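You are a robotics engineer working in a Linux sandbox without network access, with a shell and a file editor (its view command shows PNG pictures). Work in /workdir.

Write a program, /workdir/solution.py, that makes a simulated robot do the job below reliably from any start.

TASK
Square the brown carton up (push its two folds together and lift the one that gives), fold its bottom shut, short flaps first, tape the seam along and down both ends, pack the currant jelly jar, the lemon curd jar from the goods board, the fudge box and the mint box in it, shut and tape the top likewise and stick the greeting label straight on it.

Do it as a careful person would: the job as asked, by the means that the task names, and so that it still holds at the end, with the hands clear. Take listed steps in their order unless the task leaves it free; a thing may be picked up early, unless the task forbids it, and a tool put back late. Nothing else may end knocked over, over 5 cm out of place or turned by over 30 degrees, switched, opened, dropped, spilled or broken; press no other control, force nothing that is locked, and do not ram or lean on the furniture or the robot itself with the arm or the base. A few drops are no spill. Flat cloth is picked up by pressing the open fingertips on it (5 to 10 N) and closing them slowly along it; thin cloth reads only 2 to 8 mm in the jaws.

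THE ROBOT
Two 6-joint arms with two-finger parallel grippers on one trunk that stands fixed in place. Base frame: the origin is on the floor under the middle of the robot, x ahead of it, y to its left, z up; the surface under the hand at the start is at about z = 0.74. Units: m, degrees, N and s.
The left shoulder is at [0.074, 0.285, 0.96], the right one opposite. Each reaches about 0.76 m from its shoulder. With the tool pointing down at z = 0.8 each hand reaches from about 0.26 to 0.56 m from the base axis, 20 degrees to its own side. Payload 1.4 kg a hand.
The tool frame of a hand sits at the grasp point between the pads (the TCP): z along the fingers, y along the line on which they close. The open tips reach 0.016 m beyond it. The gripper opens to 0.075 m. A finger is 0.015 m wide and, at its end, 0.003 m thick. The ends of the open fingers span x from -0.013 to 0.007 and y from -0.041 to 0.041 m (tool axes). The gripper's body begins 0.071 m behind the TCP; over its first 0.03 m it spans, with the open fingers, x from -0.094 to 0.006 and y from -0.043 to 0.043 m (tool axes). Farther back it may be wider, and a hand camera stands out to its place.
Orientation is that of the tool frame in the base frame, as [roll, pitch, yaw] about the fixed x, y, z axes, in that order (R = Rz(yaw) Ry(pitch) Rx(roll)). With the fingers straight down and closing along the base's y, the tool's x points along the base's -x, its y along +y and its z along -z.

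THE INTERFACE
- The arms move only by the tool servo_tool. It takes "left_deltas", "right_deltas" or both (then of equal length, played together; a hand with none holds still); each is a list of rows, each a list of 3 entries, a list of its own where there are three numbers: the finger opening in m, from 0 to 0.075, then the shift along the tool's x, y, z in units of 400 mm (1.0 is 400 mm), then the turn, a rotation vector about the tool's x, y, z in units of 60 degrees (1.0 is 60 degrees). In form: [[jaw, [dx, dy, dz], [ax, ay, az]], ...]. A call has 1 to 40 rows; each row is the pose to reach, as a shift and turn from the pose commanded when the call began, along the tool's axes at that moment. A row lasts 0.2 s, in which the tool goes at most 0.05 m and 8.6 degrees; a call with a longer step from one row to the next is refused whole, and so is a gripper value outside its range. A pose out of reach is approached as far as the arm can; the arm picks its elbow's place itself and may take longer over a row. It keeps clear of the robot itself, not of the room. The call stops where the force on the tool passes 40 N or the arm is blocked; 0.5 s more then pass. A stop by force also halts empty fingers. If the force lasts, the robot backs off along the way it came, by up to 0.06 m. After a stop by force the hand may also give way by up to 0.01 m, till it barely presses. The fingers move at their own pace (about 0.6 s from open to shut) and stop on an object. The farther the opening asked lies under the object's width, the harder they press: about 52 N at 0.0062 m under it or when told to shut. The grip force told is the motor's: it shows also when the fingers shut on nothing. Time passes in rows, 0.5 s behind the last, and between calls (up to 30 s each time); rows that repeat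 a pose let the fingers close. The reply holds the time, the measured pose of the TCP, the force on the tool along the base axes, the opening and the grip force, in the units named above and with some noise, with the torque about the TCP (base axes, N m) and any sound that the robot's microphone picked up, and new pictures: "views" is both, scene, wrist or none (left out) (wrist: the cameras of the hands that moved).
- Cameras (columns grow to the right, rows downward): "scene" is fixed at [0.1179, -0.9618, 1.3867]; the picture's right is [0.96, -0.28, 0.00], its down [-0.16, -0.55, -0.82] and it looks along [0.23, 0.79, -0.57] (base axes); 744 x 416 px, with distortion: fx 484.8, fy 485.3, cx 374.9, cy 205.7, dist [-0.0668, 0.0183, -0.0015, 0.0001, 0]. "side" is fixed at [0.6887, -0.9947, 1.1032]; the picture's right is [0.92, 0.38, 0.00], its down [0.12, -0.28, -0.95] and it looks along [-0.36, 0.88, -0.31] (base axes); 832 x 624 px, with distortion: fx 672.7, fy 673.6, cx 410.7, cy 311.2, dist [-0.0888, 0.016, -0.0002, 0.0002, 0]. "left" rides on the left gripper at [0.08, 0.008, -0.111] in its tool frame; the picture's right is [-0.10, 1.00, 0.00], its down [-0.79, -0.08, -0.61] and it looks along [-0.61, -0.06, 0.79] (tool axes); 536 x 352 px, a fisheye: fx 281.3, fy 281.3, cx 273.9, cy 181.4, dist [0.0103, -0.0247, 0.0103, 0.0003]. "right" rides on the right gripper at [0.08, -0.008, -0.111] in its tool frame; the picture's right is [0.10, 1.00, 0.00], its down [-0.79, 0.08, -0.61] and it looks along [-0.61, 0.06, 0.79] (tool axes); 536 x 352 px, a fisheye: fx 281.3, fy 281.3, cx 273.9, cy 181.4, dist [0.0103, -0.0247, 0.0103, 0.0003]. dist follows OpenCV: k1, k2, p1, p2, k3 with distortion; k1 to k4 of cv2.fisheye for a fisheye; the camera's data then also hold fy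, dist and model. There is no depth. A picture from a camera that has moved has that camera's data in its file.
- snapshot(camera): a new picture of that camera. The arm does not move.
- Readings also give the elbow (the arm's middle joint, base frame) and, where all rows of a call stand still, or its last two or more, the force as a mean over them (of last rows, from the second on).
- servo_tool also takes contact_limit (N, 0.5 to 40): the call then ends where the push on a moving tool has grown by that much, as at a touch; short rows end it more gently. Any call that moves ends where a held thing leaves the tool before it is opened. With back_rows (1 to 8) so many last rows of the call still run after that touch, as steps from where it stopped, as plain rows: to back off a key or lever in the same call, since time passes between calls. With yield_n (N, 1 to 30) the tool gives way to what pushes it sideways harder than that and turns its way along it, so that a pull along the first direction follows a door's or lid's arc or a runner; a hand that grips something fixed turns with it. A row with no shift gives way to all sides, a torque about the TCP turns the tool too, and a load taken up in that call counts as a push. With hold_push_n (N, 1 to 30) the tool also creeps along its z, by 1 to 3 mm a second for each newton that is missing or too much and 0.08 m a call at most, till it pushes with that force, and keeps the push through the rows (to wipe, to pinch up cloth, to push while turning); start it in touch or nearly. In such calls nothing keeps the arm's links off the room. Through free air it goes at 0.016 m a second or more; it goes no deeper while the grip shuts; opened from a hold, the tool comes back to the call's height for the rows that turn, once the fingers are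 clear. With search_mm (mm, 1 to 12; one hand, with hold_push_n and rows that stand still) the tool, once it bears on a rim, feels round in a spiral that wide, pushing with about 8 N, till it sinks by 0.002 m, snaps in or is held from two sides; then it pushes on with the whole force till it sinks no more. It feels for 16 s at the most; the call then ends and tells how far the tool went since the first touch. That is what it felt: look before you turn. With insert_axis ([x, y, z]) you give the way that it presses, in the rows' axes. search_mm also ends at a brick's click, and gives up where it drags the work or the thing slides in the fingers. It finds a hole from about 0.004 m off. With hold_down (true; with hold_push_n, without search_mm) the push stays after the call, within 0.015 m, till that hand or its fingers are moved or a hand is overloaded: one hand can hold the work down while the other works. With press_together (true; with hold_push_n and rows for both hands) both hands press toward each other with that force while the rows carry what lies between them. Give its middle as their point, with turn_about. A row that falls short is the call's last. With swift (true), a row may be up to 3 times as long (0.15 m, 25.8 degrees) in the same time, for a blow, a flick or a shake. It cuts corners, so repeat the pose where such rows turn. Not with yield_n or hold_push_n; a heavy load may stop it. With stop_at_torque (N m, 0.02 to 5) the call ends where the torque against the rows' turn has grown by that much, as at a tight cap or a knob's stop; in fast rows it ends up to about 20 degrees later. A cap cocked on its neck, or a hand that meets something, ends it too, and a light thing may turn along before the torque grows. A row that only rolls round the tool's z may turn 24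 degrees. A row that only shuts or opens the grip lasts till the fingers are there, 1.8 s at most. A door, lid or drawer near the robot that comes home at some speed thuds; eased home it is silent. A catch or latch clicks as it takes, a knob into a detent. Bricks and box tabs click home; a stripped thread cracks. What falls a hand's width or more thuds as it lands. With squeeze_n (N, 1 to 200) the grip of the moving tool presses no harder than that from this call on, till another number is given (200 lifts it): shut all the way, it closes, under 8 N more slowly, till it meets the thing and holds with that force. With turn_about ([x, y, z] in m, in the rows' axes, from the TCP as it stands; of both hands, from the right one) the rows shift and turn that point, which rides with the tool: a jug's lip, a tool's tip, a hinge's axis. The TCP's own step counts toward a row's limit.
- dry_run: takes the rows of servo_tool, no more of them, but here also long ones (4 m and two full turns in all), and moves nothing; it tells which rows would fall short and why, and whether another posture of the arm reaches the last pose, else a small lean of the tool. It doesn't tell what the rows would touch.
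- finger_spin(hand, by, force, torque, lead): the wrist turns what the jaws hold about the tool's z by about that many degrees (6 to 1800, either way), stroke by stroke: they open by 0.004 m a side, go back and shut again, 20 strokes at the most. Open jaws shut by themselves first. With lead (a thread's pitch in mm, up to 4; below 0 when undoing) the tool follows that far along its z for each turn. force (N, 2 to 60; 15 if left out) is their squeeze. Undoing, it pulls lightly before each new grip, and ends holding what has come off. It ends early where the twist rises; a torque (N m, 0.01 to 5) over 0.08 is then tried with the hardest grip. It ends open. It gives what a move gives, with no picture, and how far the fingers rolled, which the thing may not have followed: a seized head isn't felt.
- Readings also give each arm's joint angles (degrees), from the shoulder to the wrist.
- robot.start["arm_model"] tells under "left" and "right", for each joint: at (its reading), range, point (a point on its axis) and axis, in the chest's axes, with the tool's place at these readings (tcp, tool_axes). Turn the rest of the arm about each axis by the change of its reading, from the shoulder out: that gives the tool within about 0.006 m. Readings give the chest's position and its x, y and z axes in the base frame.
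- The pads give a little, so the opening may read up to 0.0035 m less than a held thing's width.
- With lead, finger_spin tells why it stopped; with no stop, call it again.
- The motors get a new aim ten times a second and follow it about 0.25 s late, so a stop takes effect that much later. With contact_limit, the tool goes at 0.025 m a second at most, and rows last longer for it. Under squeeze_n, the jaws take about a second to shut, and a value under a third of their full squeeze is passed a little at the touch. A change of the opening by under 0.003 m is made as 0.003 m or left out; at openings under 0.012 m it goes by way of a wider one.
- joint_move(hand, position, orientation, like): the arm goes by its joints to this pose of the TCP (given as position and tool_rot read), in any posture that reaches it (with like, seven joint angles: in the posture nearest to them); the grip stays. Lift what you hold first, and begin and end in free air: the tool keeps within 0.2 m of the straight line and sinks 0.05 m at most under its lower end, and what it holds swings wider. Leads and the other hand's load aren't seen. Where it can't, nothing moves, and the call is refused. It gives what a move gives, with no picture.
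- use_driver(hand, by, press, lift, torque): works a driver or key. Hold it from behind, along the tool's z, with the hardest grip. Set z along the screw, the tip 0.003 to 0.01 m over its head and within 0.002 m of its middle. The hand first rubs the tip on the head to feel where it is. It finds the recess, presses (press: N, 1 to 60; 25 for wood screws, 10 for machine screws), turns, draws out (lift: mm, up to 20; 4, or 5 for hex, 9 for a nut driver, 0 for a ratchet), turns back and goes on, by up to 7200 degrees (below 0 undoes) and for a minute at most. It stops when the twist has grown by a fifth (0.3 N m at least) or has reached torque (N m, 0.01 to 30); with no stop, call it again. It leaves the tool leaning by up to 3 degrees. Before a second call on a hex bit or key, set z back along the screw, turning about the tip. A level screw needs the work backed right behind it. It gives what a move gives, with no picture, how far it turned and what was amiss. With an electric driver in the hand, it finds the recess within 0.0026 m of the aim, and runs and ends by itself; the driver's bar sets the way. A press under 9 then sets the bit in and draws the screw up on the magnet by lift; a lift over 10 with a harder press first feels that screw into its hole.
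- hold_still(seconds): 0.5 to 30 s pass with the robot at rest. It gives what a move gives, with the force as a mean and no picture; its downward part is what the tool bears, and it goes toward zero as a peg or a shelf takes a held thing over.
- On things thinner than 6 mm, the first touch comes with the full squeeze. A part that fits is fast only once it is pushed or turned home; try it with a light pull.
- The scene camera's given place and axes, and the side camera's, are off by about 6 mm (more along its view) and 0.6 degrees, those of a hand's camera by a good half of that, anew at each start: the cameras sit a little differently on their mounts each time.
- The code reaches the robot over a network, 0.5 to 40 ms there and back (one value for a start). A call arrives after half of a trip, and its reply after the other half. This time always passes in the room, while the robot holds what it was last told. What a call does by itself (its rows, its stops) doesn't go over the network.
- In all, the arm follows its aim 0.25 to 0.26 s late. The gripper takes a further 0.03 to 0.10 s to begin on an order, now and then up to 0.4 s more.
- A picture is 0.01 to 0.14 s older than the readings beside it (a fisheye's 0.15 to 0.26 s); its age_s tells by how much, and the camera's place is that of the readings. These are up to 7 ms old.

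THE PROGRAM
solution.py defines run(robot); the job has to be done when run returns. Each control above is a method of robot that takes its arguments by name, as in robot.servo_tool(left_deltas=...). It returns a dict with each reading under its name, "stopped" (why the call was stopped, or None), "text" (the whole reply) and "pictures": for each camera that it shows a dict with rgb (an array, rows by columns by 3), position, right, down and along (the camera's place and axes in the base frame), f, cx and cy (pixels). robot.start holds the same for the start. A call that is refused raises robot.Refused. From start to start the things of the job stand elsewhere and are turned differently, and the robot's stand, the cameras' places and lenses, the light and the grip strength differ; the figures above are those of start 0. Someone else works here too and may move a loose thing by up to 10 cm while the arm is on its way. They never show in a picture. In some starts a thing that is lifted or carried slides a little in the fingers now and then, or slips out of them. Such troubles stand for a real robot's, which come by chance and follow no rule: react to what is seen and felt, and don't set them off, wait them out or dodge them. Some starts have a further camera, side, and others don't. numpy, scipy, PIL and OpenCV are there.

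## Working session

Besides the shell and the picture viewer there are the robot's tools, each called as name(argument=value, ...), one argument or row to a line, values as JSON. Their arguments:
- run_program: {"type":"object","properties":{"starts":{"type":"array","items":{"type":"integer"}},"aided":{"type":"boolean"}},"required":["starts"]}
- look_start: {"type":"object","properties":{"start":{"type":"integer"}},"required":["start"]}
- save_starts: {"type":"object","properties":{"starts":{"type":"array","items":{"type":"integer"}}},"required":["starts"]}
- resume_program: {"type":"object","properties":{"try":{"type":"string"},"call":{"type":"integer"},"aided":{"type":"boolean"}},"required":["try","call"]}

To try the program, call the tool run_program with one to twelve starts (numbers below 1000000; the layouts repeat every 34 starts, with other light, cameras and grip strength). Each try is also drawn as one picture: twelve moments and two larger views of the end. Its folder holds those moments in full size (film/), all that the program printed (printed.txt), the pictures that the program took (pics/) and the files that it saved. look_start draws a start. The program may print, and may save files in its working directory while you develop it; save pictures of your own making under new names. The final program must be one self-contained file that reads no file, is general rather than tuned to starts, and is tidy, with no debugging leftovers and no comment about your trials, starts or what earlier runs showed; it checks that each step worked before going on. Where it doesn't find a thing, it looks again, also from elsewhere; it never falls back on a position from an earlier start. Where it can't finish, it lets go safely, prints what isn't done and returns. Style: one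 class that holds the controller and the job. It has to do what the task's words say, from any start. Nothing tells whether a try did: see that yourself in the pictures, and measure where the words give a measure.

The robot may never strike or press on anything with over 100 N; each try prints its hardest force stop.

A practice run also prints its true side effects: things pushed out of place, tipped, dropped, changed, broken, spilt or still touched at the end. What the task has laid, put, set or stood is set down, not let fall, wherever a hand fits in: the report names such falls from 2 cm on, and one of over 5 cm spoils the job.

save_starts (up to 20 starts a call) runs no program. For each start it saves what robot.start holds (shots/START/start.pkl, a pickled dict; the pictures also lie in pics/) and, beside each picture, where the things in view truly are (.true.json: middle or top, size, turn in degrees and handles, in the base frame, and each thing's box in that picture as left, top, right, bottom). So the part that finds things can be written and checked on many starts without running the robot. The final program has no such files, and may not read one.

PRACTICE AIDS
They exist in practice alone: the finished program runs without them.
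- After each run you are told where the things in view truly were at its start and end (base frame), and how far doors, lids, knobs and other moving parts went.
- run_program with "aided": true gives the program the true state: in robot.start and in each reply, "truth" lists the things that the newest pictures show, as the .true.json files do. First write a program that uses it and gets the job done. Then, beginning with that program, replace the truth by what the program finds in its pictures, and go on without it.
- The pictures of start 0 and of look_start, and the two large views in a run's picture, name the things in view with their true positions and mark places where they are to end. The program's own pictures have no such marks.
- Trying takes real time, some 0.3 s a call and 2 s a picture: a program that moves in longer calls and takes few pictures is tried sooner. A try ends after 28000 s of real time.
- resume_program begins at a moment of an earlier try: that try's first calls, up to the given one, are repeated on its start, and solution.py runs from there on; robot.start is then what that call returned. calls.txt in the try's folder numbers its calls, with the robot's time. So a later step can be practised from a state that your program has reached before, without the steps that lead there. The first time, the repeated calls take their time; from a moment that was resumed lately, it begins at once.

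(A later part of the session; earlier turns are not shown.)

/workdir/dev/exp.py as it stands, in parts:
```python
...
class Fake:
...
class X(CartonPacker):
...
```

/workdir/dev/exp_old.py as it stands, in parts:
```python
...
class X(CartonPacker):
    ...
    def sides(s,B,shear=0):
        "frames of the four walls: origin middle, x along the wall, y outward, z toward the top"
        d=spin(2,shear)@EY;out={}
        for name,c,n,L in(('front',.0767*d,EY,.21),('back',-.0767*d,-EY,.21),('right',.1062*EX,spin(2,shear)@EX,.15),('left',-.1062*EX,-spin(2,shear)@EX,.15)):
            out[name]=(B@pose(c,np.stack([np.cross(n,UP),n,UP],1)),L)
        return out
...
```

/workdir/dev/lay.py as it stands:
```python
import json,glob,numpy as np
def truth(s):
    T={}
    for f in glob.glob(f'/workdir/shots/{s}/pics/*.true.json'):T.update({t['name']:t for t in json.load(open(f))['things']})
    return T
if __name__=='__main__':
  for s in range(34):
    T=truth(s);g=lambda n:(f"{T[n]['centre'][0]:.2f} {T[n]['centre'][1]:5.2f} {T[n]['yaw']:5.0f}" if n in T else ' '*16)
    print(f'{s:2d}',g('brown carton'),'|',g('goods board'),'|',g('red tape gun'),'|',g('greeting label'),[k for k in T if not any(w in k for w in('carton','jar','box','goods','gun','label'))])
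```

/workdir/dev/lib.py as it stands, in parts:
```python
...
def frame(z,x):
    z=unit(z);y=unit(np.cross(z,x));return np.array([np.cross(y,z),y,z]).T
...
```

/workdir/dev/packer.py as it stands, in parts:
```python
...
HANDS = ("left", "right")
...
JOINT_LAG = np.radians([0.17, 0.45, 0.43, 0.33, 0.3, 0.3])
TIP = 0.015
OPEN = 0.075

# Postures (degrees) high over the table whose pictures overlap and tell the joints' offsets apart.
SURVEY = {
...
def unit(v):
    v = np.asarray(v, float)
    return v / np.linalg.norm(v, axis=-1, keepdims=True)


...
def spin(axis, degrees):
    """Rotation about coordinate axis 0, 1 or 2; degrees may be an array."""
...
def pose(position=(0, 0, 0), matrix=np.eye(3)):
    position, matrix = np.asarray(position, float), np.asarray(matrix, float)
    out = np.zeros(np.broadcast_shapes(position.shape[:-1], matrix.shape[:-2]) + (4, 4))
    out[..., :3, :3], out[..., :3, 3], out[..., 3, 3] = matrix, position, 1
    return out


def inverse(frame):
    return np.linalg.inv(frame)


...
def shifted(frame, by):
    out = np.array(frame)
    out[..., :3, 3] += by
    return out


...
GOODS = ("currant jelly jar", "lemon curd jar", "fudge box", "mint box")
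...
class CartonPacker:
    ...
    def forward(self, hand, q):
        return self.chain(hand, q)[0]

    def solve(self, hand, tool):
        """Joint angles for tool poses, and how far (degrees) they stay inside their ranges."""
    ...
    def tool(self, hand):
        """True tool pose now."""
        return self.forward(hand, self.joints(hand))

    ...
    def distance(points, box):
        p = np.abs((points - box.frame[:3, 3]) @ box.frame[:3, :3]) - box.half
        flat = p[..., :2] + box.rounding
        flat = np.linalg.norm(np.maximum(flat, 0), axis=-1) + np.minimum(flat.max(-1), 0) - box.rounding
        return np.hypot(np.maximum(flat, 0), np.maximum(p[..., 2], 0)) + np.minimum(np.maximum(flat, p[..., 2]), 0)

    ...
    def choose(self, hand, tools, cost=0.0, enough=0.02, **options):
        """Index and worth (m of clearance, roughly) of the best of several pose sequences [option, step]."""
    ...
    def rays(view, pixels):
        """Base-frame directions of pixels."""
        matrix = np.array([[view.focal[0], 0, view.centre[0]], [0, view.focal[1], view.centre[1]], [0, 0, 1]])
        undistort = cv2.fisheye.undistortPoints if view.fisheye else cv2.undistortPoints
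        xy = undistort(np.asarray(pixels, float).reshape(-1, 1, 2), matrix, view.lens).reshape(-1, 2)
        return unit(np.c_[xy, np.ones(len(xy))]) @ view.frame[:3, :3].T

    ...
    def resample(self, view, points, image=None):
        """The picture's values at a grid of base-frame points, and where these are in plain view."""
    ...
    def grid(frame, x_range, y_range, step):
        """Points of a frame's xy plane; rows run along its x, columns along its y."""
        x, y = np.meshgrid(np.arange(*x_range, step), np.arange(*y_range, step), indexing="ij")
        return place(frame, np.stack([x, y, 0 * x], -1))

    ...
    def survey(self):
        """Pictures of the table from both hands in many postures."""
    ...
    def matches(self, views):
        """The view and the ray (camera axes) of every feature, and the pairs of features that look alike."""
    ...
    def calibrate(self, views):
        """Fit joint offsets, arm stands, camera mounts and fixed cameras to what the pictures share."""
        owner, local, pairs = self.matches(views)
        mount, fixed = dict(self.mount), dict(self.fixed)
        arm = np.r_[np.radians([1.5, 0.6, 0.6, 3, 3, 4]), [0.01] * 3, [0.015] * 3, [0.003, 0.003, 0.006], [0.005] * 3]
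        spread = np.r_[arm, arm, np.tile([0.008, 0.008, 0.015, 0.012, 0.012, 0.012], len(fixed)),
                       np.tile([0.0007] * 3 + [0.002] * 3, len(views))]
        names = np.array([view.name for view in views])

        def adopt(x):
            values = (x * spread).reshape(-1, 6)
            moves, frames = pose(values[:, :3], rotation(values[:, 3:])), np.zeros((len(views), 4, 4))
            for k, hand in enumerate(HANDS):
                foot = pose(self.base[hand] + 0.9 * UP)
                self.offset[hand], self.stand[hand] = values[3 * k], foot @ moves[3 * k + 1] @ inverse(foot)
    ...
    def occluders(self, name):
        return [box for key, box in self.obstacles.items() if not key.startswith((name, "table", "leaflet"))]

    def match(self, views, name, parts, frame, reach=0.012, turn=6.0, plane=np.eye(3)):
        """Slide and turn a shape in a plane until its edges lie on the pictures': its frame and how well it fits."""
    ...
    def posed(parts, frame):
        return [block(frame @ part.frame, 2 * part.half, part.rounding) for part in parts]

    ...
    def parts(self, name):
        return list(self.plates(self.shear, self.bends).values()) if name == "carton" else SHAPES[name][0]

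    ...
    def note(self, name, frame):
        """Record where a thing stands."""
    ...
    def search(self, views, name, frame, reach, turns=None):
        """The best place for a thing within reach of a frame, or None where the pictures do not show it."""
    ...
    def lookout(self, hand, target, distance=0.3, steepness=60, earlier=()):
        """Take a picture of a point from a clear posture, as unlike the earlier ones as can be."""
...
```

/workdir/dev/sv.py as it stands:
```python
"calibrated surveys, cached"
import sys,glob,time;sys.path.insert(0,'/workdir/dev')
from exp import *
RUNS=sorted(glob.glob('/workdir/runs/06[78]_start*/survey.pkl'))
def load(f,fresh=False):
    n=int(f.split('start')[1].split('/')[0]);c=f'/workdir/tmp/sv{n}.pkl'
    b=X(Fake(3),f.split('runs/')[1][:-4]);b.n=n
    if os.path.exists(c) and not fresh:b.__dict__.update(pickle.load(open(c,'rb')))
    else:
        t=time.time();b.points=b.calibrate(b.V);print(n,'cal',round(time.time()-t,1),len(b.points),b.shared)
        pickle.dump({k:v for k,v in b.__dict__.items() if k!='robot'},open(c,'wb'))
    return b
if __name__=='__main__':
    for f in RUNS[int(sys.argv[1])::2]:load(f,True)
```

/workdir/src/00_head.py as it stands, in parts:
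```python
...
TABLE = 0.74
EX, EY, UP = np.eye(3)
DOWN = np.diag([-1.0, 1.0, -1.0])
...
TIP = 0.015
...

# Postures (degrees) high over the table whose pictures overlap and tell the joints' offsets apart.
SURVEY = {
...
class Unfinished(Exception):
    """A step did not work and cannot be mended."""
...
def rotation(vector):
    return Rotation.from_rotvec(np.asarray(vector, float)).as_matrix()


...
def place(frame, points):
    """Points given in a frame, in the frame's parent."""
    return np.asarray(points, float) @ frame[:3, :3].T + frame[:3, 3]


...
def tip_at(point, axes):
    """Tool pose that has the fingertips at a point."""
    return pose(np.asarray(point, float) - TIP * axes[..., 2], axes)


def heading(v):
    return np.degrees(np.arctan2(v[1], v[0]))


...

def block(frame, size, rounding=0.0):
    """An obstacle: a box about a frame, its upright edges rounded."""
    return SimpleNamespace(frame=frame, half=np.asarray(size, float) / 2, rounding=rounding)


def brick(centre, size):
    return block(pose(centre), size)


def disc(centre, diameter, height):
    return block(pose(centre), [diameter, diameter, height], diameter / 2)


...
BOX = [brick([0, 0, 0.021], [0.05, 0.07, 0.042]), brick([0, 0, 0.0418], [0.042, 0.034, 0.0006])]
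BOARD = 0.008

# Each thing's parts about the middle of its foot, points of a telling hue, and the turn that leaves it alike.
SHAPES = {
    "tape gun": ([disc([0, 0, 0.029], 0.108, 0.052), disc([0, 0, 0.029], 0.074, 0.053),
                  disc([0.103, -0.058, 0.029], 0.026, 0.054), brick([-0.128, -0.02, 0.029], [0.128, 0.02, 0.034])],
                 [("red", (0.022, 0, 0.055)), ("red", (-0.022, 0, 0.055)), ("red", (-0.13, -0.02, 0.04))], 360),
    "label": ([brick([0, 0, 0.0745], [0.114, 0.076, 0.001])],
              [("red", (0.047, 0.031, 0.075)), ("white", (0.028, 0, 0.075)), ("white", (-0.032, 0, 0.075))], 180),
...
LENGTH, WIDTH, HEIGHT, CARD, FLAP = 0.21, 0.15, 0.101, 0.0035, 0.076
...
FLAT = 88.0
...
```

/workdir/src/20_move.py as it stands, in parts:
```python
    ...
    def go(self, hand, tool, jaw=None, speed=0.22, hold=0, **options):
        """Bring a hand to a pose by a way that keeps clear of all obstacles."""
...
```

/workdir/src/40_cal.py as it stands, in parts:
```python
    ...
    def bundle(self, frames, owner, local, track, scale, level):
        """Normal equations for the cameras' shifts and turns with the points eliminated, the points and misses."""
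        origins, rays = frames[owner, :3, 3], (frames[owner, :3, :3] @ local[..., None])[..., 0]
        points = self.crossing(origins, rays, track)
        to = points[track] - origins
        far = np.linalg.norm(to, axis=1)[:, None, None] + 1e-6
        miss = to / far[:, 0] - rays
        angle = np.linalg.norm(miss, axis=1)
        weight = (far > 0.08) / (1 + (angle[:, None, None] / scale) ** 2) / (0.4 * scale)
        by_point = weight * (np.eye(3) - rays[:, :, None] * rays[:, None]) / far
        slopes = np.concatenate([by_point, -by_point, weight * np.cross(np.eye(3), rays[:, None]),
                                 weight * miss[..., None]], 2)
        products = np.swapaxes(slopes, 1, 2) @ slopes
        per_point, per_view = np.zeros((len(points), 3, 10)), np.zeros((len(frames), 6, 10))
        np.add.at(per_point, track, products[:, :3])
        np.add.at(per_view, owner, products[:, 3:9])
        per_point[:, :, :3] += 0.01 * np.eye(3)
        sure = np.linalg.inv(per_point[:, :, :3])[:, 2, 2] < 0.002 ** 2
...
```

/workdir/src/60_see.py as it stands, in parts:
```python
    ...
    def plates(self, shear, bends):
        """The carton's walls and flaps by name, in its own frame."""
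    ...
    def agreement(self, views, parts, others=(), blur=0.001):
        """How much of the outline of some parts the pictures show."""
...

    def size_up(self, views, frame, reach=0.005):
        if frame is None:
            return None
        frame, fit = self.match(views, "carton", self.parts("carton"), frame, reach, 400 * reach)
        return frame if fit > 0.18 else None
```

```bash
cd /workdir; python3 - <<'E'
p='/workdir/src/40_cal.py';s=open(p).read()
s=s.replace("        arm = np.r_[np.radians([1.5, 0.6, 0.6, 3, 3, 4]), [0.01] * 3, [0.015] * 3, [0.003, 0.003, 0.006], [0.005] * 3]\n","        arm = ARM_DOUBT\n")
s=s.replace("np.tile([0.0007] * 3 + [0.002] * 3, len(views))","np.tile(VIEW_DOUBT, len(views))")
open(p,'w').write(s)
p='/workdir/src/00_head.py';s=open(p).read()
s=s.replace("TIP = 0.015\n","""TIP = 0.015
ARM_DOUBT = np.r_[np.radians([1.5, 0.6, 0.6, 3, 3, 4]), [0.01] * 3, [0.015] * 3, [0.003, 0.003, 0.006], [0.005] * 3]
VIEW_DOUBT = np.array([0.0007] * 3 + [0.002] * 3)
""")
open(p,'w').write(s)
E
cat > dev/t30.py <<'E'
import sys;sys.path.insert(0,'/workdir/dev')
from sv import *
import packer
np.set_printoptions(precision=1)
exec(sys.argv[2])
TN={'tape gun':'red tape gun','label':'greeting label','carton':'brown carton'}
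def tru(b,name):
    t=b.T[TN.get(name,name)];F=pose(t['centre'],spin(2,t['yaw']))
    F=F@{'tape gun':pose([.0333,.006,0]),'label':pose(matrix=spin(2,90)),'carton':pose([.075,0,0],spin(0,-90))}.get(name,np.eye(4))
    F[2,3]=.748 if name in GOODS else .7461 if name=='carton' else .74;return F
for f in RUNS[int(sys.argv[1]):6:2]:
    b=X(Fake(3),f.split('runs/')[1][:-4]);n=f.split('start')[1].split('/')[0];c=f'/workdir/tmp/mt{n}.pkl'
    if not os.path.exists(c):pickle.dump(b.matches(b.V),open(c,'wb'))
    b.matches=lambda v:pickle.load(open(c,'rb'));b.calibrate(b.V);V=[v for v in b.V if v.name in HANDS]
    for v in V:v.fields={}
    N=('tape gun','label','fudge box','mint box','carton');M=[b.match(V,k,b.parts(k),tru(b,k),.018,3) for k in N]
    A=np.array([m[0][:2,3]@[1,1j] for m in M]);B=np.array([tru(b,k)[:2,3]@[1,1j] for k in N]);k=np.polyfit(B,A,1);x=b.fit*np.r_[ARM_DOUBT,ARM_DOUBT,np.ones(len(b.fit)-36)]
    print(n,f'sc {abs(k[0]):.3f} q {np.mean([m[1] for m in M]):.3f}',*[f'{np.degrees(x[o:o+6])} {x[o+12:o+15]*1e3}' for o in(0,18)],'jit',(x[-6*len(b.V):].reshape(-1,2,3)**2).mean((0,2))*10)
E
r(){ echo "$1"; (OMP_NUM_THREADS=1 python3 -W ignore dev/t30.py 0 "$1" > tmp/a.txt & sleep 1; OMP_NUM_THREADS=1 python3 -W ignore dev/t30.py 1 "$1" >tmp/b.txt; wait); cat tmp/a.txt tmp/b.txt | sed 's/\([ -[]\)0\./\1./g;s/  */ /g'; }
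r "pass"; r "ARM_DOUBT[1:3]=np.radians(.15)"; r "VIEW_DOUBT[:]*=2"
```

```text
pass
0 sc .985 q .971 [ .7 .3 1. -2.9 .8 -2.7] [.9 . 4.1] [-.3 -.3 .8 -1.6 1.2 -.7] [-1.8 3.2 -5.3] jit [3.8 3. ]
2 sc .983 q .984 [ .2 -.3 1.1 -.2 .9 .9] [ 4.4 -.3 3.9] [-.3 . 1.5 -.1 -2.1 1.8] [-1.9 2. -.6] jit [3.9 3. ]
40 sc .979 q .955 [-.4 -.2 .7 -.1 -1.7 1.3] [-2.3 1.1 1.5] [ .6 -.1 1.2 1.9 2.1 -1.4] [ .7 1.2 -1. ] jit [4.9 1.9]
1 sc .980 q .899 [-.1 .2 .2 .5 -.2 -2.5] [-1.7 -2.7 3.6] [-.2 -.5 1. -.6 -2. 1.9] [5.5 .6 .7] jit [5.1 2.5]
3 sc .983 q .985 [-.2 -.3 .7 -4.9 -1.8 -2.3] [ 3.7 -. .6] [-.2 -. 1. 1. .6 -7.6] [-.5 -1.4 4.3] jit [4.3 3.1]
44 sc .979 q .872 [ .4 -. .5 -.3 2.1 -2.4] [ .3 -.5 2.5] [ .1 -.2 .9 2.9 1.1 1. ] [-2.3 4.7 2.4] jit [5.9 2.2]
ARM_DOUBT[1:3]=np.radians(.15)
0 sc .990 q .981 [ .7 .3 .4 -2.4 .8 -2.7] [ 1. -.4 3.5] [-.4 . .2 -1.3 1.2 -.8] [-1.8 2.7 -6. ] jit [3.3 3.3]
2 sc .990 q 1.005 [.2 .1 .3 .2 .9 .9] [ 4.6 -1.1 3. ] [-.4 .3 .5 .5 -2.1 1.7] [-1.8 1.1 -1.7] jit [3.2 3.1]
40 sc .985 q .983 [-.4 . .1 .2 -1.7 1.2] [-2.2 .6 .7] [ .6 .2 .4 2.4 2.1 -1.4] [ .8 .5 -1.8] jit [3.3 2. ]
1 sc .985 q .923 [-.1 .2 . .7 -.2 -2.5] [-1.6 -2.9 3.1] [-.3 -.1 .3 -.2 -2. 1.9] [ 5.6 .1 -.1] jit [4.5 2.3]
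3 sc .988 q 1.011 [-.2 . .2 -4.7 -1.8 -2.3] [ 3.8 -.6 -.1] [-.2 .2 .3 1.4 .6 -7.6] [-.4 -2. 3.7] jit [3. 3.]
44 sc .983 q .894 [ .4 .1 .1 -.1 2.1 -2.4] [ .4 -.9 1.9] [.1 . .3 3.2 1.1 1. ] [-2.3 4.2 1.8] jit [4.6 2.1]
VIEW_DOUBT[:]*=2
0 sc .971 q .880 [ .7 -.2 1.5 -2.9 .8 -2.7] [.8 1.1 6.1] [-.3 -.8 1.5 -1.7 1.2 -.7] [-1.9 4.5 -3.5] jit [5. 1.]
2 sc .969 q .825 [ .1 -.9 1.8 -.4 .8 .9] [3.9 1.1 5.9] [-.3 -.7 2.3 -.3 -2.1 1.8] [-2. 3.3 1.7] jit [5.8 1.1]
40 sc .959 q .728 [-.4 -.8 1.6 -.4 -1.7 1.3] [-2.5 2.6 4.4] [ .7 -.9 2.1 1.7 2.1 -1.4] [.4 2.9 1.5] jit [8.2 .6]
1 sc .967 q .766 [-.1 -.5 1.1 .3 -.2 -2.5] [-2. -.9 5.6] [-.2 -1.1 1.8 -.8 -2. 1.9] [5.2 2.1 2.8] jit [6.7 .8]
3 sc .969 q .834 [-.3 -.9 1.5 -5.1 -1.7 -2.3] [3.1 1.4 2.7] [-.1 -.7 1.8 .8 .6 -7.6] [-.7 . 6.3] jit [5.9 1. ]
44 sc .962 q .746 [ .4 -.7 1.4 -.5 2.1 -2.4] [-.2 1.2 4.8] [ .1 -.8 1.8 2.6 1.1 1. ] [-2.4 6.1 4.8] jit [7.4 .8]
```

```bash
cd /workdir; python3 - <<'E'
p='/workdir/src/40_cal.py';s=open(p).read()
s=s.replace("by_point = weight * (np.eye(3) - rays[:, :, None] * rays[:, None]) / far","by_point = weight * (np.eye(3) - to[:, :, None] * to[:, None] / far ** 2) / far")
open(p,'w').write(s)
E
r(){ echo "$1"; (OMP_NUM_THREADS=1 python3 -W ignore dev/t30.py 0 "$1" > tmp/a.txt & sleep 1; OMP_NUM_THREADS=1 python3 -W ignore dev/t30.py 1 "$1" >tmp/b.txt; wait); cat tmp/a.txt tmp/b.txt | sed 's/\([ -[]\)0\./\1./g;s/  */ /g'; }
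r "pass"; r "ARM_DOUBT[1:3]=np.radians(.3);VIEW_DOUBT[:]*=.7"
```

```text
pass
0 sc .995 q .990 [ .4 .6 .4 -2.7 .8 -2.7] [ 1. -.7 2.8] [-.1 .2 . -1.3 1.3 -.7] [-1.8 2.3 -6.8] jit [1.5 2.6]
2 sc .996 q 1.007 [.2 .2 .3 . .9 .9] [ 4.8 -1.4 2.3] [-.3 .6 .5 .2 -2.1 1.8] [-1.8 .8 -2.4] jit [1.3 2.6]
40 sc .994 q 1.018 [-.4 .3 -.2 .2 -1.7 1.3] [-2.1 . -.4] [ .6 .5 .2 2.3 2.1 -1.4] [ .9 -.1 -2.8] jit [1.1 1.8]
1 sc .992 q .941 [-.1 .7 -.7 .8 -.2 -2.5] [-1.5 -3.8 2. ] [-.3 .1 .1 -.3 -2. 1.9] [ 5.7 -.5 -1.1] jit [1.8 2.1]
3 sc .994 q 1.013 [-.2 .3 -.1 -4.6 -1.8 -2.3] [ 4. -1.1 -1. ] [-.2 .5 .1 1.3 .6 -7.6] [-.2 -2.5 2.8] jit [1.3 2.8]
44 sc .993 q .922 [ .4 .6 -.4 . 2.1 -2.4] [ .7 -1.7 .8] [ .1 .4 -.1 3.3 1.1 1. ] [-2.2 3.5 .7] jit [2.3 2. ]
ARM_DOUBT[1:3]=np.radians(.3);VIEW_DOUBT[:]*=.7
0 sc .995 q .991 [ .4 .6 .4 -2.6 .8 -2.7] [ 1. -.7 2.9] [-.1 .2 . -1.3 1.3 -.7] [-1.8 2.2 -6.8] jit [2.2 4.3]
2 sc .996 q 1.003 [.2 .2 .2 .1 .9 1. ] [ 4.8 -1.6 2.4] [-.4 .7 .5 .3 -2.1 1.8] [-1.8 .8 -2.5] jit [1.7 4.1]
40 sc .993 q 1.017 [-.4 .3 -.1 .2 -1.7 1.2] [-2.1 .1 -.3] [ .6 .5 .2 2.3 2.1 -1.4] [ .8 -.1 -2.7] jit [1.9 3.2]
1 sc .992 q .940 [-.1 .6 -.5 .8 -.2 -2.5] [-1.5 -3.7 2.2] [-.3 .1 .1 -.3 -2. 1.9] [ 5.7 -.5 -1. ] jit [2.8 3.6]
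3 sc .994 q 1.017 [-.2 .3 -.1 -4.7 -1.8 -2.3] [ 4. -1.1 -.9] [-.2 .5 .1 1.3 .6 -7.6] [-.2 -2.5 2.8] jit [2.1 5. ]
44 sc .992 q .921 [ .4 .5 -.3 . 2.1 -2.4] [ .6 -1.7 1. ] [ .1 .3 -.1 3.3 1.1 1. ] [-2.3 3.6 .7] jit [3.1 3.1]
```

```bash
cd /workdir; export OMP_NUM_THREADS=1; (python3 dev/sv.py 0 >/dev/null & python3 dev/sv.py 1 >/dev/null; wait)
(python3 -W ignore tmp/o.py 0 > tmp/a.txt & sleep 1; python3 -W ignore tmp/o.py 1 >tmp/b.txt; wait); cat tmp/a.txt tmp/b.txt | cut -c1-150
cat > tmp/o2.py <<'E'
import sys;sys.path.insert(0,'/workdir/dev')
from sv import *
np.set_printoptions(precision=1)
rot={int(l.split()[0]):float(l.split()[7]) for f in 'ab' for l in open(f'/workdir/tmp/{f}.txt')}
ims=[]
for f in RUNS[:6]:
    b=load(f);V=[v for v in b.V if v.name in HANDS]
    for v in V:v.fields={}
    t=b.T['red tape gun'];F=pose(np.r_[t['centre'][:2],.74],spin(2,t['yaw']+rot[b.n]))@pose([.0333,.006,0]);P=SHAPES['tape gun'][0]
    F=b.match(V,'t',P[:2],F,.015,0)[0];o=[]
    for k,p in((1,P[1]),(0,P[0]),(2,P[2]),(3,P[3])):
        r=[(b.match(V,'t',[p],shifted(F,dz*UP),.006,0),dz) for dz in np.arange(-.009,.01,.003)];(G,q),dz=max(r,key=lambda r:r[0][1])
        o.append(f'{(inverse(F)@G)[:3,3]*1e3} {q:.2f}')
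    print(b.n,*o)
    if len(ims)<3:
        for z in(.785,):
            Q=b.grid(F@pose([0,0,z-.74]),(-.21,.14),(-.09,.07),.0005);st=[]
            for v in V:
                im,ok=b.resample(v,Q);ok&=unit(Q-v.frame[:3,3])[...,2]<-.4;st.append(np.where(ok[...,None],im.astype(np.float32),np.nan))
            m=np.nan_to_num(np.nanmedian(st,0)).astype(np.uint8).transpose(1,0,2)[::-1].copy()
            for x in range(20,700,100):m[::4,x]=255
            for y in range(40,320,100):m[y,::4]=255
            ims.append(m)
cv2.imwrite('tmp/m1.png',np.hstack(ims[:2])[...,::-1])
E
python3 -W ignore tmp/o2.py
```

```text
0 22s edge 0.191 sc 0.996 rot -0.2 tap 1,2,2 lab 1,-1,-0 fud -0,0,-0 min -1,0,-1 cur -0,0,-0 lem 0,0,-0 car -1,-2,-1 goo 0,-0,-0 [ 70. -31.  83.] 0.24
2 23s edge 0.269 sc 0.995 rot 0.2 tap 0,0,1 lab 1,-0,-0 fud -1,0,-0 min -0,0,-0 cur -0,-0,-0 lem -0,0,-0 car -1,-0,-1 goo 1,-0,-0 [ 88. -26.  83.] 0.2
40 22s edge 0.160 sc 0.994 rot 0.3 tap 1,1,2 lab 0,-1,0 fud -0,0,-0 min 0,0,-0 cur -0,0,-0 lem -0,0,-0 car -1,-1,-0 goo 1,0,-1 [ 77. -18.  84.] 0.24
52 22s edge 0.179 sc 0.995 rot 0.3 tap 1,1,3 lab 1,-1,-0 fud -0,-0,-1 min 0,1,-0 cur -1,1,-0 lem 1,-1,-0 car -2,-2,0 goo 0,1,-1 [ 76. -14.  84.] 0.24
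61 21s edge 0.218 sc 0.993 rot 0.3 tap -0,1,1 lab 1,-0,-1 fud 0,-0,-0 min -0,0,-0 cur -0,1,-0 lem -1,0,-0 car 0,-2,0 goo 0,0,-0 [ 79. -19.  83.] 0.24
1 23s edge 0.267 sc 0.993 rot 0.2 tap -0,1,2 lab 1,-0,-0 fud 1,-0,0 min 0,1,-0 cur -1,0,-0 lem -1,0,-0 car 1,-2,0 goo 0,-0,0 [ 89. -11.  84.] 0.24
3 23s edge 0.269 sc 0.995 rot -0.3 tap 0,0,2 lab 1,-2,-1 fud 0,0,-0 min 0,1,-0 cur -1,1,0 lem -1,-1,0 car 0,0,-0 goo 1,0,-0 [ 86. -26.  84.] 0.24
44 21s edge 0.317 sc 0.994 rot 0.3 tap -0,1,1 lab 0,-1,-0 fud -0,0,-1 min 1,0,-0 cur -1,1,-0 lem -0,-0,-0 car 1,-1,-0 goo -0,-0,-1 [ 91. -30.  83.] 0.
57 20s edge 0.268 sc 0.993 rot 0.3 tap 1,1,2 lab 2,-1,-1 fud 1,-0,0 min -0,1,0 cur -1,0,-0 lem -1,0,-0 car -1,-1,-0 goo 1,-1,0 [ 85. -23.  84.] 0.24
66 22s edge 0.276 sc 0.993 rot -0.2 tap 0,0,3 lab 0,-1,0 fud 1,1,0 min 1,0,0 cur -1,0,-0 lem -2,-1,-0 car -1,-1,-0 goo 1,1,0 [ 84. -10.  83.] 0.24
0 [ 0.6 -2.3 -3. ] 1.43 [ 0.3 -3.  -3. ] 1.09 [ 2.  -5.9 -3. ] 0.71 [ 3.6 -7.3 -3. ] 1.02
1 [-0.1  0.6  0. ] 1.38 [ 2.  -2.6 -3. ] 1.10 [ 2.4 -2.5  0. ] 0.74 [ 4.9 -8.3 -3. ] 0.93
2 [-0.3  0.3  0. ] 1.41 [ 3.2 -2.2 -3. ] 1.00 [ 5.3 -5.5 -3. ] 0.62 [ 5.6 -6.3 -3. ] 0.87
3 [ 2.6 -1.  -3. ] 1.38 [ 3.  -2.1 -3. ] 1.06 [ 5.8 -5.1 -3. ] 0.76 [ 5.  -6.8 -3. ] 0.99
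40 [-0.6  0.4  0. ] 1.37 [ 1.7 -3.  -3. ] 1.02 [ 1.2 -3.3  0. ] 0.77 [ 4.5 -7.7 -3. ] 0.94
44 [ 2.8 -2.8 -3. ] 1.31 [ 2.8 -3.1 -3. ] 0.89 [-0.6 -2.4  0. ] 0.41 [ 5.2 -6.4 -3. ] 0.80
```

View /workdir/tmp/m1.png

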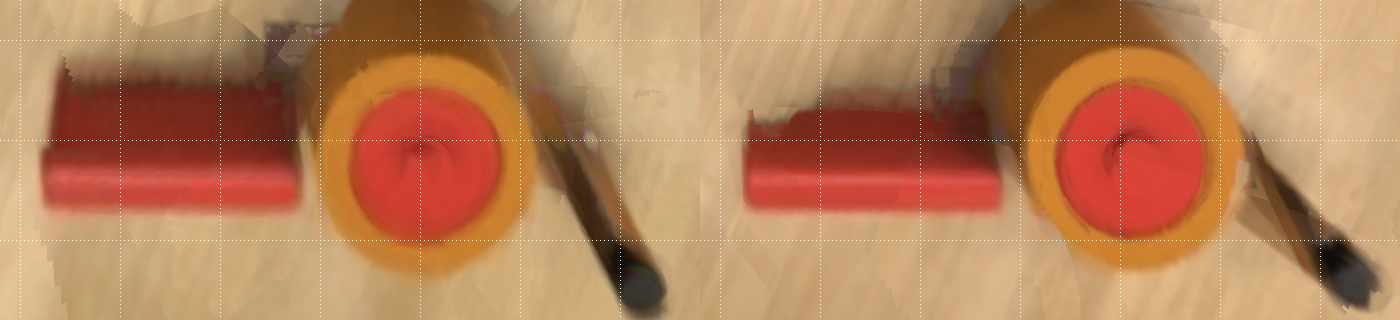

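```bash
cd /workdir; python3 - <<'E'
p='/workdir/src/00_head.py';s=open(p).read()
s=s.replace('''[disc([0, 0, 0.029], 0.108, 0.052), disc([0, 0, 0.029], 0.074, 0.053),
                  disc([0.103, -0.058, 0.029], 0.026, 0.054), brick([-0.128, -0.02, 0.029], [0.128, 0.02, 0.034])]''','''[disc([0, 0, 0.029], 0.108, 0.048), disc([0, 0, 0.029], 0.074, 0.051),
                  disc(ROLLER, 0.026, 0.052), brick([-0.124, -0.025, 0.029], [0.127, 0.021, 0.031])]''').replace("(-0.13, -0.02, 0.04)","(-0.125, -0.025, 0.04)")
s=s.replace("BOARD = 0.008\n","BOARD = 0.008\nROLLER, ROLLER_RADIUS = np.array([0.1055, -0.06, 0.029]), 0.013\n")
open(p,'w').write(s)
E
grep -h "^best\|^\[ *-\?[0-9]" runs/025_start3/printed.txt | head -14 | cut -c1-200; grep -h "gripped\|crease\|^side\|pinch\|^left \[\|^right \[" runs/036_start3/printed.txt runs/044_start3/printed.txt runs/048_start3/printed.txt runs/064_start3/printed.txt | cut -c1-160; grep -h " 55 \| 45 \|grip " runs/044_start3/printed.txt runs/048_start3/printed.txt runs/065_start3/printed.txt| grep tip | cut -c1-140; cat dev/t16.py
```

```text
best left x [-0.15  0.83 -0.54] z [ 0.61 -0.35 -0.71] 0.012 [ 65.  53.  91.  -4. 114. -13.]
[ -10.7 -140.5    8.4]
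best right x [-0.84 -0.13 -0.53] z [ 0.43  0.43 -0.79] 0.02 [-36.  34. 121.  19.  54. -49.]
[ -10.5 -121.2    9.4]
[ -10.  -119.2   10. ]
[11] 18s |l tip[ 0.348 -0.161 0.752] e[-0 -0 5] r[ 1 -0 -0] F[-2 2 15] w0.0 |r tip[ 0.377 -0.428 0.747] e[-1 -0 0] r[-0 -0 -0] F[ 1 -1 1] w0.0
[13] 20s |l tip[ 0.344 -0.161 0.75 ] e[-4 -0 4] r[ 1 0 -0] F[-3 9 15] w0.0 |r tip[ 0.374 -0.418 0.744] e[-3 -1 -3] r[-0 1 -0] F[ 2 -8 -2] w0.0
[14] 22s 10 |l tip[ 0.344 -0.161 0.75 ] e[-4 -1 4] r[ 1 0 -0] F[-3 7 15] w0.0 |r tip[ 0.374 -0.415 0.765] e[-3 -1 -3] r[-0 1 -0] F[ 0 -7 -2] w0.0
[16] 23s 20 |l tip[ 0.344 -0.161 0.75 ] e[-4 -1 3] r[ 1 0 -0] F[-3 9 15] w0.0 |r tip[ 0.374 -0.408 0.792] e[-3 -1 -1] r[-0 1 -0] F[ 0 -7 -2] w0.0
[18] 25s 35 |l tip[ 0.344 -0.161 0.75 ] e[-4 -1 4] r[ 1 0 -0] F[-2 7 15] w0.0 |r tip[ 0.373 -0.388 0.829] e[-3 1 2] r[ 0 0 -1] F[ 2 -7 1] w0.0
[20] 27s 55 |l tip[ 0.344 -0.162 0.751] e[-4 -1 4] r[ 1 0 -1] F[-3 8 15] w0.0 |r tip[ 0.368 -0.341 0.864] e[-7 11 -1] r[3 2 0] F[ 3 -6 1] w0.0
[22] 29s 75 |l tip[ 0.345 -0.162 0.751] e[-3 -1 4] r[ 1 -0 -1] F[-2 5 15] w0.0 |r tip[ 0.362 -0.297 0.88 ] e[-10 9 -7] r[2 2 0] F[ 4 -3 1] w0.0
[24] 30s 90 |l tip[ 0.345 -0.162 0.751] e[-3 -1 4] r[ 1 -0 -1] F[-3 5 15] w0.0 |r tip[ 0.36 -0.264 0.883] e[-10 3 -8] r[ 0 2 -0] F[ 2 -3 -0] w0.0
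[54] 88s gripped |r tip[ 0.376 -0.077 0.809] e[3 4 4] r[ 1 -1 0] F[1 0 1] w2.6
crease left right [  0.045  10.     -1.     10.    -20.   ] [10. 11. 10.]
crease right right [ -0.03 -10.     1.   -10.   -20.  ] [11. 11. 12.]
side front left [ 1.    70.    -1.     0.045] 41.0 18.0
side back left [-1.    80.     1.     0.045] 38.0 24.0
left [-37.5  -1. ] 0.012 [29. 26. 24. 17. 17.]
right [45. -1.] 0.012 [20. 19. 19. 19. 19.]
pinch [111.0, -47.0, -14.0] [-109.0, -47.0, -11.0] theta 0.0
left [-37.5  -1. ] 0.012 [25. 26. 26. 19. 19.]
right [22.5 -1. ] 0.012 [19. 11. 11. 11. 17.]
pinch [110.0, -24.0, 57.0] [-110.0, -18.0, 54.0] theta 90.0
[69] 113s 55 |r tip[ 0.416 -0.249 0.948] e[-0 -0 2] r[1 0 0] F[-2 -4 8] w2.6
[81] 153s 55 |r tip[ 0.381 -0.131 0.946] e[ 0 -1 1] r[-1 -0 -0] F[-1 0 9] w2.8
[98] 191s 45 |l tip[ 0.447 -0.089 0.953] e[-0 0 4] r[-0 1 0] F[-0 1 8] w2.6
[116] 227s 45 |l tip[ 0.363 -0.114 0.951] e[-1 -1 2] r[ 0 -2 -1] F[-3 1 5] w2.8
[244] 430s grip |l tip[0.674 0.074 0.824] e[2 0 9] r[-1 -1 0] F[-2 1 2] w0.2
from exp import *
b=X(Fake(3));r=.013
g=np.array(np.meshgrid(np.arange(-180,30,15),np.arange(15,70,10),np.arange(-180,180,30),indexing='ij')).reshape(3,-1);RL=attitude(*g)
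for gx,pitch in((-.088,15),(-.12,30)):
  b.takegun(b.tool('right')@inverse(pose([gx,-.023,0],attitude(0,pitch,180))))
  print(gx,pitch)
  for zt in(.919,.846):
    for cx,cy in((.42,-.25),(.5,-.25),(.42,-.15),(.5,-.15),(.42,-.05),(.5,-.05)):
      o=f'{zt} {cx} {cy}:'
      for psi in range(90,181,15):
        m=spin(2,psi)[:,0];c=np.array([cx,cy,zt]);far=np.cross(m,UP);b.obstacles['carton']=block(pose(c-.1*UP,spin(2,psi)),[.216,.157,.2])
        T=[b.roller(c-(.108+r)*m-.04*UP,-UP,m,-15),b.roller(c-(.108+r)*m+.01*UP,-UP,m,-15),b.roller(c+r*UP,-UP,m,-30),b.roller(c+(.108+r)*m+.01*UP,-UP,m,-48),b.roller(c+(.108+r)*m-.04*UP,-UP,m,-48)]
        q,mg=b.solve('right',np.array(T));v=min(mg.min(),b.clearance('right',q,other=False,ignore=['carton']).min()*1e3)
        if v<0:continue
        TL=np.concatenate([tip_at(c+x*m+y*far+.003*UP,RL) for x in(-.04,0,.04) for y in(0,.03)]);ql,ml=b.solve('left',TL);k=np.flatnonzero(ml>4)
        if not len(k):continue
        own=b.clearance('left',ql[k],jaw=0,skip=14,other=False)*1e3;k=k[own>6]
        cl=np.min([b.clearance('left',ql[k],jaw=0,skip=14,other=q[j],ignore=['carton']) for j in(3,4)],0)*1e3
        o+=f' {psi}:{v:.0f}/{cl.max():.0f}'
      print(o)
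```

```bash
cd /workdir; python3 - <<'E'
p='/workdir/src/00_head.py';s=open(p).read()
s=s.replace('''def block(frame, size''','''def options(*values):
    """All combinations of some values, one array for each."""
    return np.array(np.meshgrid(*values, indexing="ij"), float).reshape(len(values), -1)


def block(frame, size''')
s=s.replace('''# Postures (degrees) high over''','''REST = {"left": (-25, 5, 100, 55, 90, 0), "right": (-35, 5, 100, 55, 90, 0)}

# Postures (degrees) high over''')
open(p,'w').write(s)
p='/workdir/src/20_move.py';s=open(p).read()
s+='''
    def rest(self, *hands):
        """Take hands out of the way, high on their own sides."""
        for hand in hands:
            self.go(hand, self.forward(hand, np.radians(REST[hand])))

    def point(self, hand, local=TIP * UP):
        """Where a point of the tool is now."""
        return place(self.tool(hand), local)
'''
open(p,'w').write(s)
p='/workdir/src/60_see.py';s=open(p).read()
s=s[:s.index('    def size_up(')]+'''    def sheared(self, frame, shear):
        """The carton's frame at another shear; a carton that lies keeps its lowest wall in place."""
        moved = (spin(2, self.shear) - spin(2, shear))[:, 1] * WIDTH / 2
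        return frame @ pose(moved * np.round(-frame[2, 1]))

    def size_up(self, views, frame, reach=0.005, slack=0, flaps=()):
        """Fit the carton's place, its shear within some slack and some flaps' bends; None if it is not there."""
        if frame is None:
            return None
        frame, fit = self.match(views, "carton", self.parts("carton"), frame, reach, 400 * reach)
        for coarse in (1, 0.25) if slack or flaps else ():
            if slack:
                shears = np.clip(self.shear + coarse * np.linspace(-slack, slack, 13), -45, FLAT)
                shear = max(shears, key=lambda shear: self.agreement(
                    views, self.posed(self.plates(shear, self.bends).values(), self.sheared(frame, shear)),
                    blur=coarse * slack * 0.0001))
                frame, self.shear = self.sheared(frame, shear), shear
            for key in flaps:
                name = " ".join(key)
                others = self.posed([p for k, p in self.plates(self.shear, self.bends).items() if k != name], frame)
                angles = np.arange(-12, 100, 4) if coarse == 1 else self.bends[key] + np.arange(-4, 5)
                self.bends[key] = max(angles, key=lambda angle: self.agreement(
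                    views, self.posed([self.plates(self.shear, {**self.bends, key: angle})[name]], frame), others,
                    0.0015 * coarse) - 0.03 * abs(angle - self.bends[key]))
            frame, fit = self.match(views, "carton", self.parts("carton"), frame, 0.008 * coarse, 4 * coarse)
        self.last_fit = fit
        return frame if fit > 0.18 else None

    def inspect(self, expected, slack=0, flaps=(), hands=HANDS):
        """Measure the carton from fresh pictures; it may have slid or been moved."""
        views, shape = [], (self.shear, dict(self.bends))
        self.note("carton", expected)
        for attempt in range(3):
            for hand in hands:
                views.append(self.lookout(hand, expected[:3, 3], 0.33 + 0.03 * attempt, 52, views))
            for wide in (False, True):
                self.shear, self.bends = shape[0], dict(shape[1])
                frame = self.search(views, "carton", expected, 0.14, 60) if wide else expected
                frame = self.size_up(views, frame, 0.012 if wide else 0.025, slack, flaps)
                if frame is not None:
                    self.note("carton", frame)
                    return frame
        self.shear, self.bends = shape
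        raise Unfinished("the carton is not as it should be")
'''
open(p,'w').write(s)
E
cat > src/70_square.py <<'E'

    # ------------------------------------------------------------------ squaring up

    @staticmethod
    def ground(frame):
        """A frame on the table under a lying carton: x toward its right fold, y toward its top."""
        return pose(np.r_[frame[:2, 3], TABLE], spin(2, heading(frame[:3, 0])))

    @staticmethod
    def fold_arc(ground, angle):
        """Where a fingertip meets the right fold while the right wall is raised to an angle."""
        return place(ground, np.array([0.03, -0.11, 0.001]) + spin(1, -np.asarray(angle, float))[..., 0] * WIDTH)

    def plan_squaring(self, frame, tried=()):
        """The left fingertip pins the strip of the front flap that sticks out, the right one swings the fold up."""
        ground = self.ground(frame)
        along, lean, tilt, roll = options([-0.06, -0.08, -0.1, -0.12], [38, 46], np.arange(-50, 21, 7), [0, 180])
        axes = spin(1, tilt) @ spin(0, lean) @ DOWN @ spin(2, roll)
        corner = np.c_[np.where(axes[:, 2, 0] < 0, 0.006, -0.005), -0.003 * np.sign(axes[:, 1, 1]), 0 * lean + TIP]
        pins = np.stack([ground @ pose(np.c_[along, 0 * along + y, 0 * along + z], axes) @ pose(-corner)
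                         for y, z in ((-0.142, 0), (-0.122, CARD))], 1)
        swept = block(ground @ pose([-0.05, 0.005, 0.08]), [0.46, 0.25, 0.16])
        cost = 0.03 * np.abs(along + 0.06) + 0.00002 * np.abs(tilt) + 0.0001 * np.abs(lean - 38)
        cost += 0.004 * np.isin(np.c_[along, lean] @ [100, 1], tried)
        pin, pin_worth = self.choose("left", pins, cost, 0.008, jaw=0, skip=14, ignore=["carton"], other=False,
                                     extra=[swept])
        lean, tilt, roll = options([8, 16, 24], np.arange(-50, 51, 10), [90, -90])
        axes = ground[:3, :3] @ spin(0, tilt) @ spin(1, lean) @ DOWN @ spin(2, roll)
        swings = np.stack([tip_at(point, axes) for point in self.fold_arc(ground, [2, 45, 90, 133])], 1)
        swing, swing_worth = self.choose("right", swings, 0.00002 * np.abs(tilt) + 0.0001 * np.abs(lean - 16), 0.012,
                                         jaw=0, skip=14, ignore=["carton"], other=self.solve("left", pins[pin, 1])[0])
        overbent = place(ground, np.stack(options([-0.035, -0.07, -0.1], np.linspace(-0.12, 0.12, 7)), 1)
                         @ [[1, 0, -1.07], [0, 1, 0]] - 0.18 * EX)
        room = min(self.distance(overbent, box).min() for box in self.occluders("carton"))
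        return SimpleNamespace(pin=inverse(ground) @ pins[pin, 0], corner=corner[pin], swing=axes[swing],
                               kind=100 * along[pin] + options([0] * 4, [38, 46], [0] * 11, [0, 0])[1][pin],
                               worth=(pin_worth, swing_worth, room))
E
cat > dev/paper.py <<'E'
"the job on paper: truth instead of pictures, an ideal robot without contacts"
import sys;sys.path.insert(0,'/workdir/dev')
from exp import *
from lay import truth
import time
TN={'tape gun':'red tape gun','label':'greeting label','carton':'brown carton'}
def true_frame(T,name):
    t=T[TN.get(name,name)];F=pose(t['centre'],spin(2,t['yaw']))
    F=F@{'tape gun':pose([.0333,.007,0]),'label':pose(matrix=spin(2,90)),'carton':pose([.075,0,0],spin(0,-90))}.get(name,np.eye(4))
    F[2,3]=.748 if name in GOODS else .7461 if name=='carton' else .74;return F
class Dry(Fake):
    class Refused(Exception):pass
    def __init__(s,n):
        super().__init__(n);s.r=dict(s.start);s.r['stopped']=None;s.r['text']=''
    def servo_tool(s,**k):
        s.r=dict(s.r)
        for h in HANDS:
            rows=k.get(h+'_deltas')
            if not rows:continue
            T=pose(s.r[h+'_position'],Rotation.from_euler('xyz',s.r[h+'_tool_rot'],degrees=True).as_matrix())@pose(np.array(rows[-1][1])*.4,rotation(np.radians(rows[-1][2])*60))
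            s.r[h+'_position']=T[:3,3];s.r[h+'_tool_rot']=Rotation.from_matrix(T[:3,:3]).as_euler('xyz',degrees=True);s.r[h+'_width']=rows[-1][0];n=len(rows)
        s.r['time']+=n*.2+.5;return s.r
    def snapshot(s,camera):return s.r
    def hold_still(s,seconds):s.r['time']+=seconds;return s.r
def layout(b,n):
    T={}
    for k in(n,n+34):
        if os.path.exists(f'/workdir/shots/{k}'):T.update(truth(k))
    import glob
    for f in glob.glob('/workdir/runs/06[78]_start*/survey.pkl'):
        if int(f.split('start')[1].split('/')[0])%34==n:
            c=f'/workdir/tmp/T{n}.pkl'
            if not os.path.exists(c):pickle.dump(pickle.load(open(f,'rb'))['T'],open(c,'wb'))
            T.update(pickle.load(open(c,'rb')))
    C=true_frame(T,'carton');co=place(C,np.c_[options([-.18,.18],[0],[-.128,.128]).T])
    if 'red tape gun' not in T:T['red tape gun']=dict(centre=[T['brown carton']['centre'][0]+.05,co[:,1].min()-.14,.77],yaw=0)
    if 'goods board' not in T:T['goods board']=dict(centre=np.mean([T[k]['centre'] for k in GOODS if k in T],0),yaw=T['mint box']['yaw'])
    for name in(*SHAPES,'carton'):b.note(name,true_frame(T,name))
    f=f'/workdir/tmp/room{n}.pkl'
    if os.path.exists(f):r=pickle.load(open(f,'rb'));b.edge,b.obstacles['leaflet']=r['edge'],r['leaflet']
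    else:
        b.edge=max(.17,min(co[:,0].min()-.02,b.at['goods board'][0,3]-.13));foot=max(co[:,0].max()+.04,b.at['label'][0,3]+.05)
        b.obstacles['leaflet']=block(pose([foot,b.at['label'][1,3]-.32,.74],spin(1,30))@pose([.05,0,.14]),[.1,.47,.38])
    b.obstacles['table']=brick([b.edge+.5,0,.64],[1,2,.2]);b.right_end=min(b.at['tape gun'][1,3]-.1,-.6)
E
cat > tmp/o.py <<'E'
import sys;sys.path.insert(0,'/workdir/dev')
from paper import *
for n in range(34):
    b=X(Dry(n));layout(b,n);F=b.at['carton'];t=time.time();p=b.plan_squaring(F)
    print(n,F[:2,3].round(2),round(heading(F[:3,0])),'edge',round(b.edge,2),(np.array(p.worth)*1e3).round(),p.kind,p.pin[:3,2].round(1),p.pin[2,0].round(1))
print(time.time()-t)
E
python3 tmp/o.py | sed 's/\([ -[]\)0\./\1./g;s/  */ /g'
```

```text
0 [ .37 -.36] -108 edge .19 [-26. 12. 29.] 26.0 [ .4 .6 -.7] -.5
1 [ .45 -.25] -98 edge .27 [ 8. 12. -5.] 32.0 [ .1 .6 -.8] -.1
2 [ .46 -.3 ] -98 edge .27 [ 8. 12. 52.] 32.0 [ .2 .6 -.8] -.3
3 [ .47 -.23] -86 edge .27 [ 8. 12. 13.] 32.0 [ .2 .6 -.8] -.3
4 [ .39 -.27] -105 edge .2 [-11. 12. 12.] 26.0 [ .5 .6 -.6] -.6
5 [ .46 -.26] -101 edge .28 [ 8. 12. 27.] 32.0 [ . .6 -.8] -.0
6 [ .39 -.23] -81 edge .16 [-48. 12. 25.] 32.0 [ .2 .6 -.8] -.3Traceback (most recent call last):
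  File "/workdir/tmp/o.py", line 4, in <module>
    b=X(Dry(n));layout(b,n);F=b.at['carton'];t=time.time();p=b.plan_squaring(F)
                ~~~~~~^^^^^
  File "/workdir/dev/paper.py", line 35, in layout
    C=true_frame(T,'carton');co=place(C,np.c_[options([-.18,.18],[0],[-.128,.128]).T])
  File "/workdir/dev/paper.py", line 8, in true_frame
    t=T[TN.get(name,name)];F=pose(t['centre'],spin(2,t['yaw']))
      ~^^^^^^^^^^^^^^^^^^^
KeyError: 'brown carton'
```

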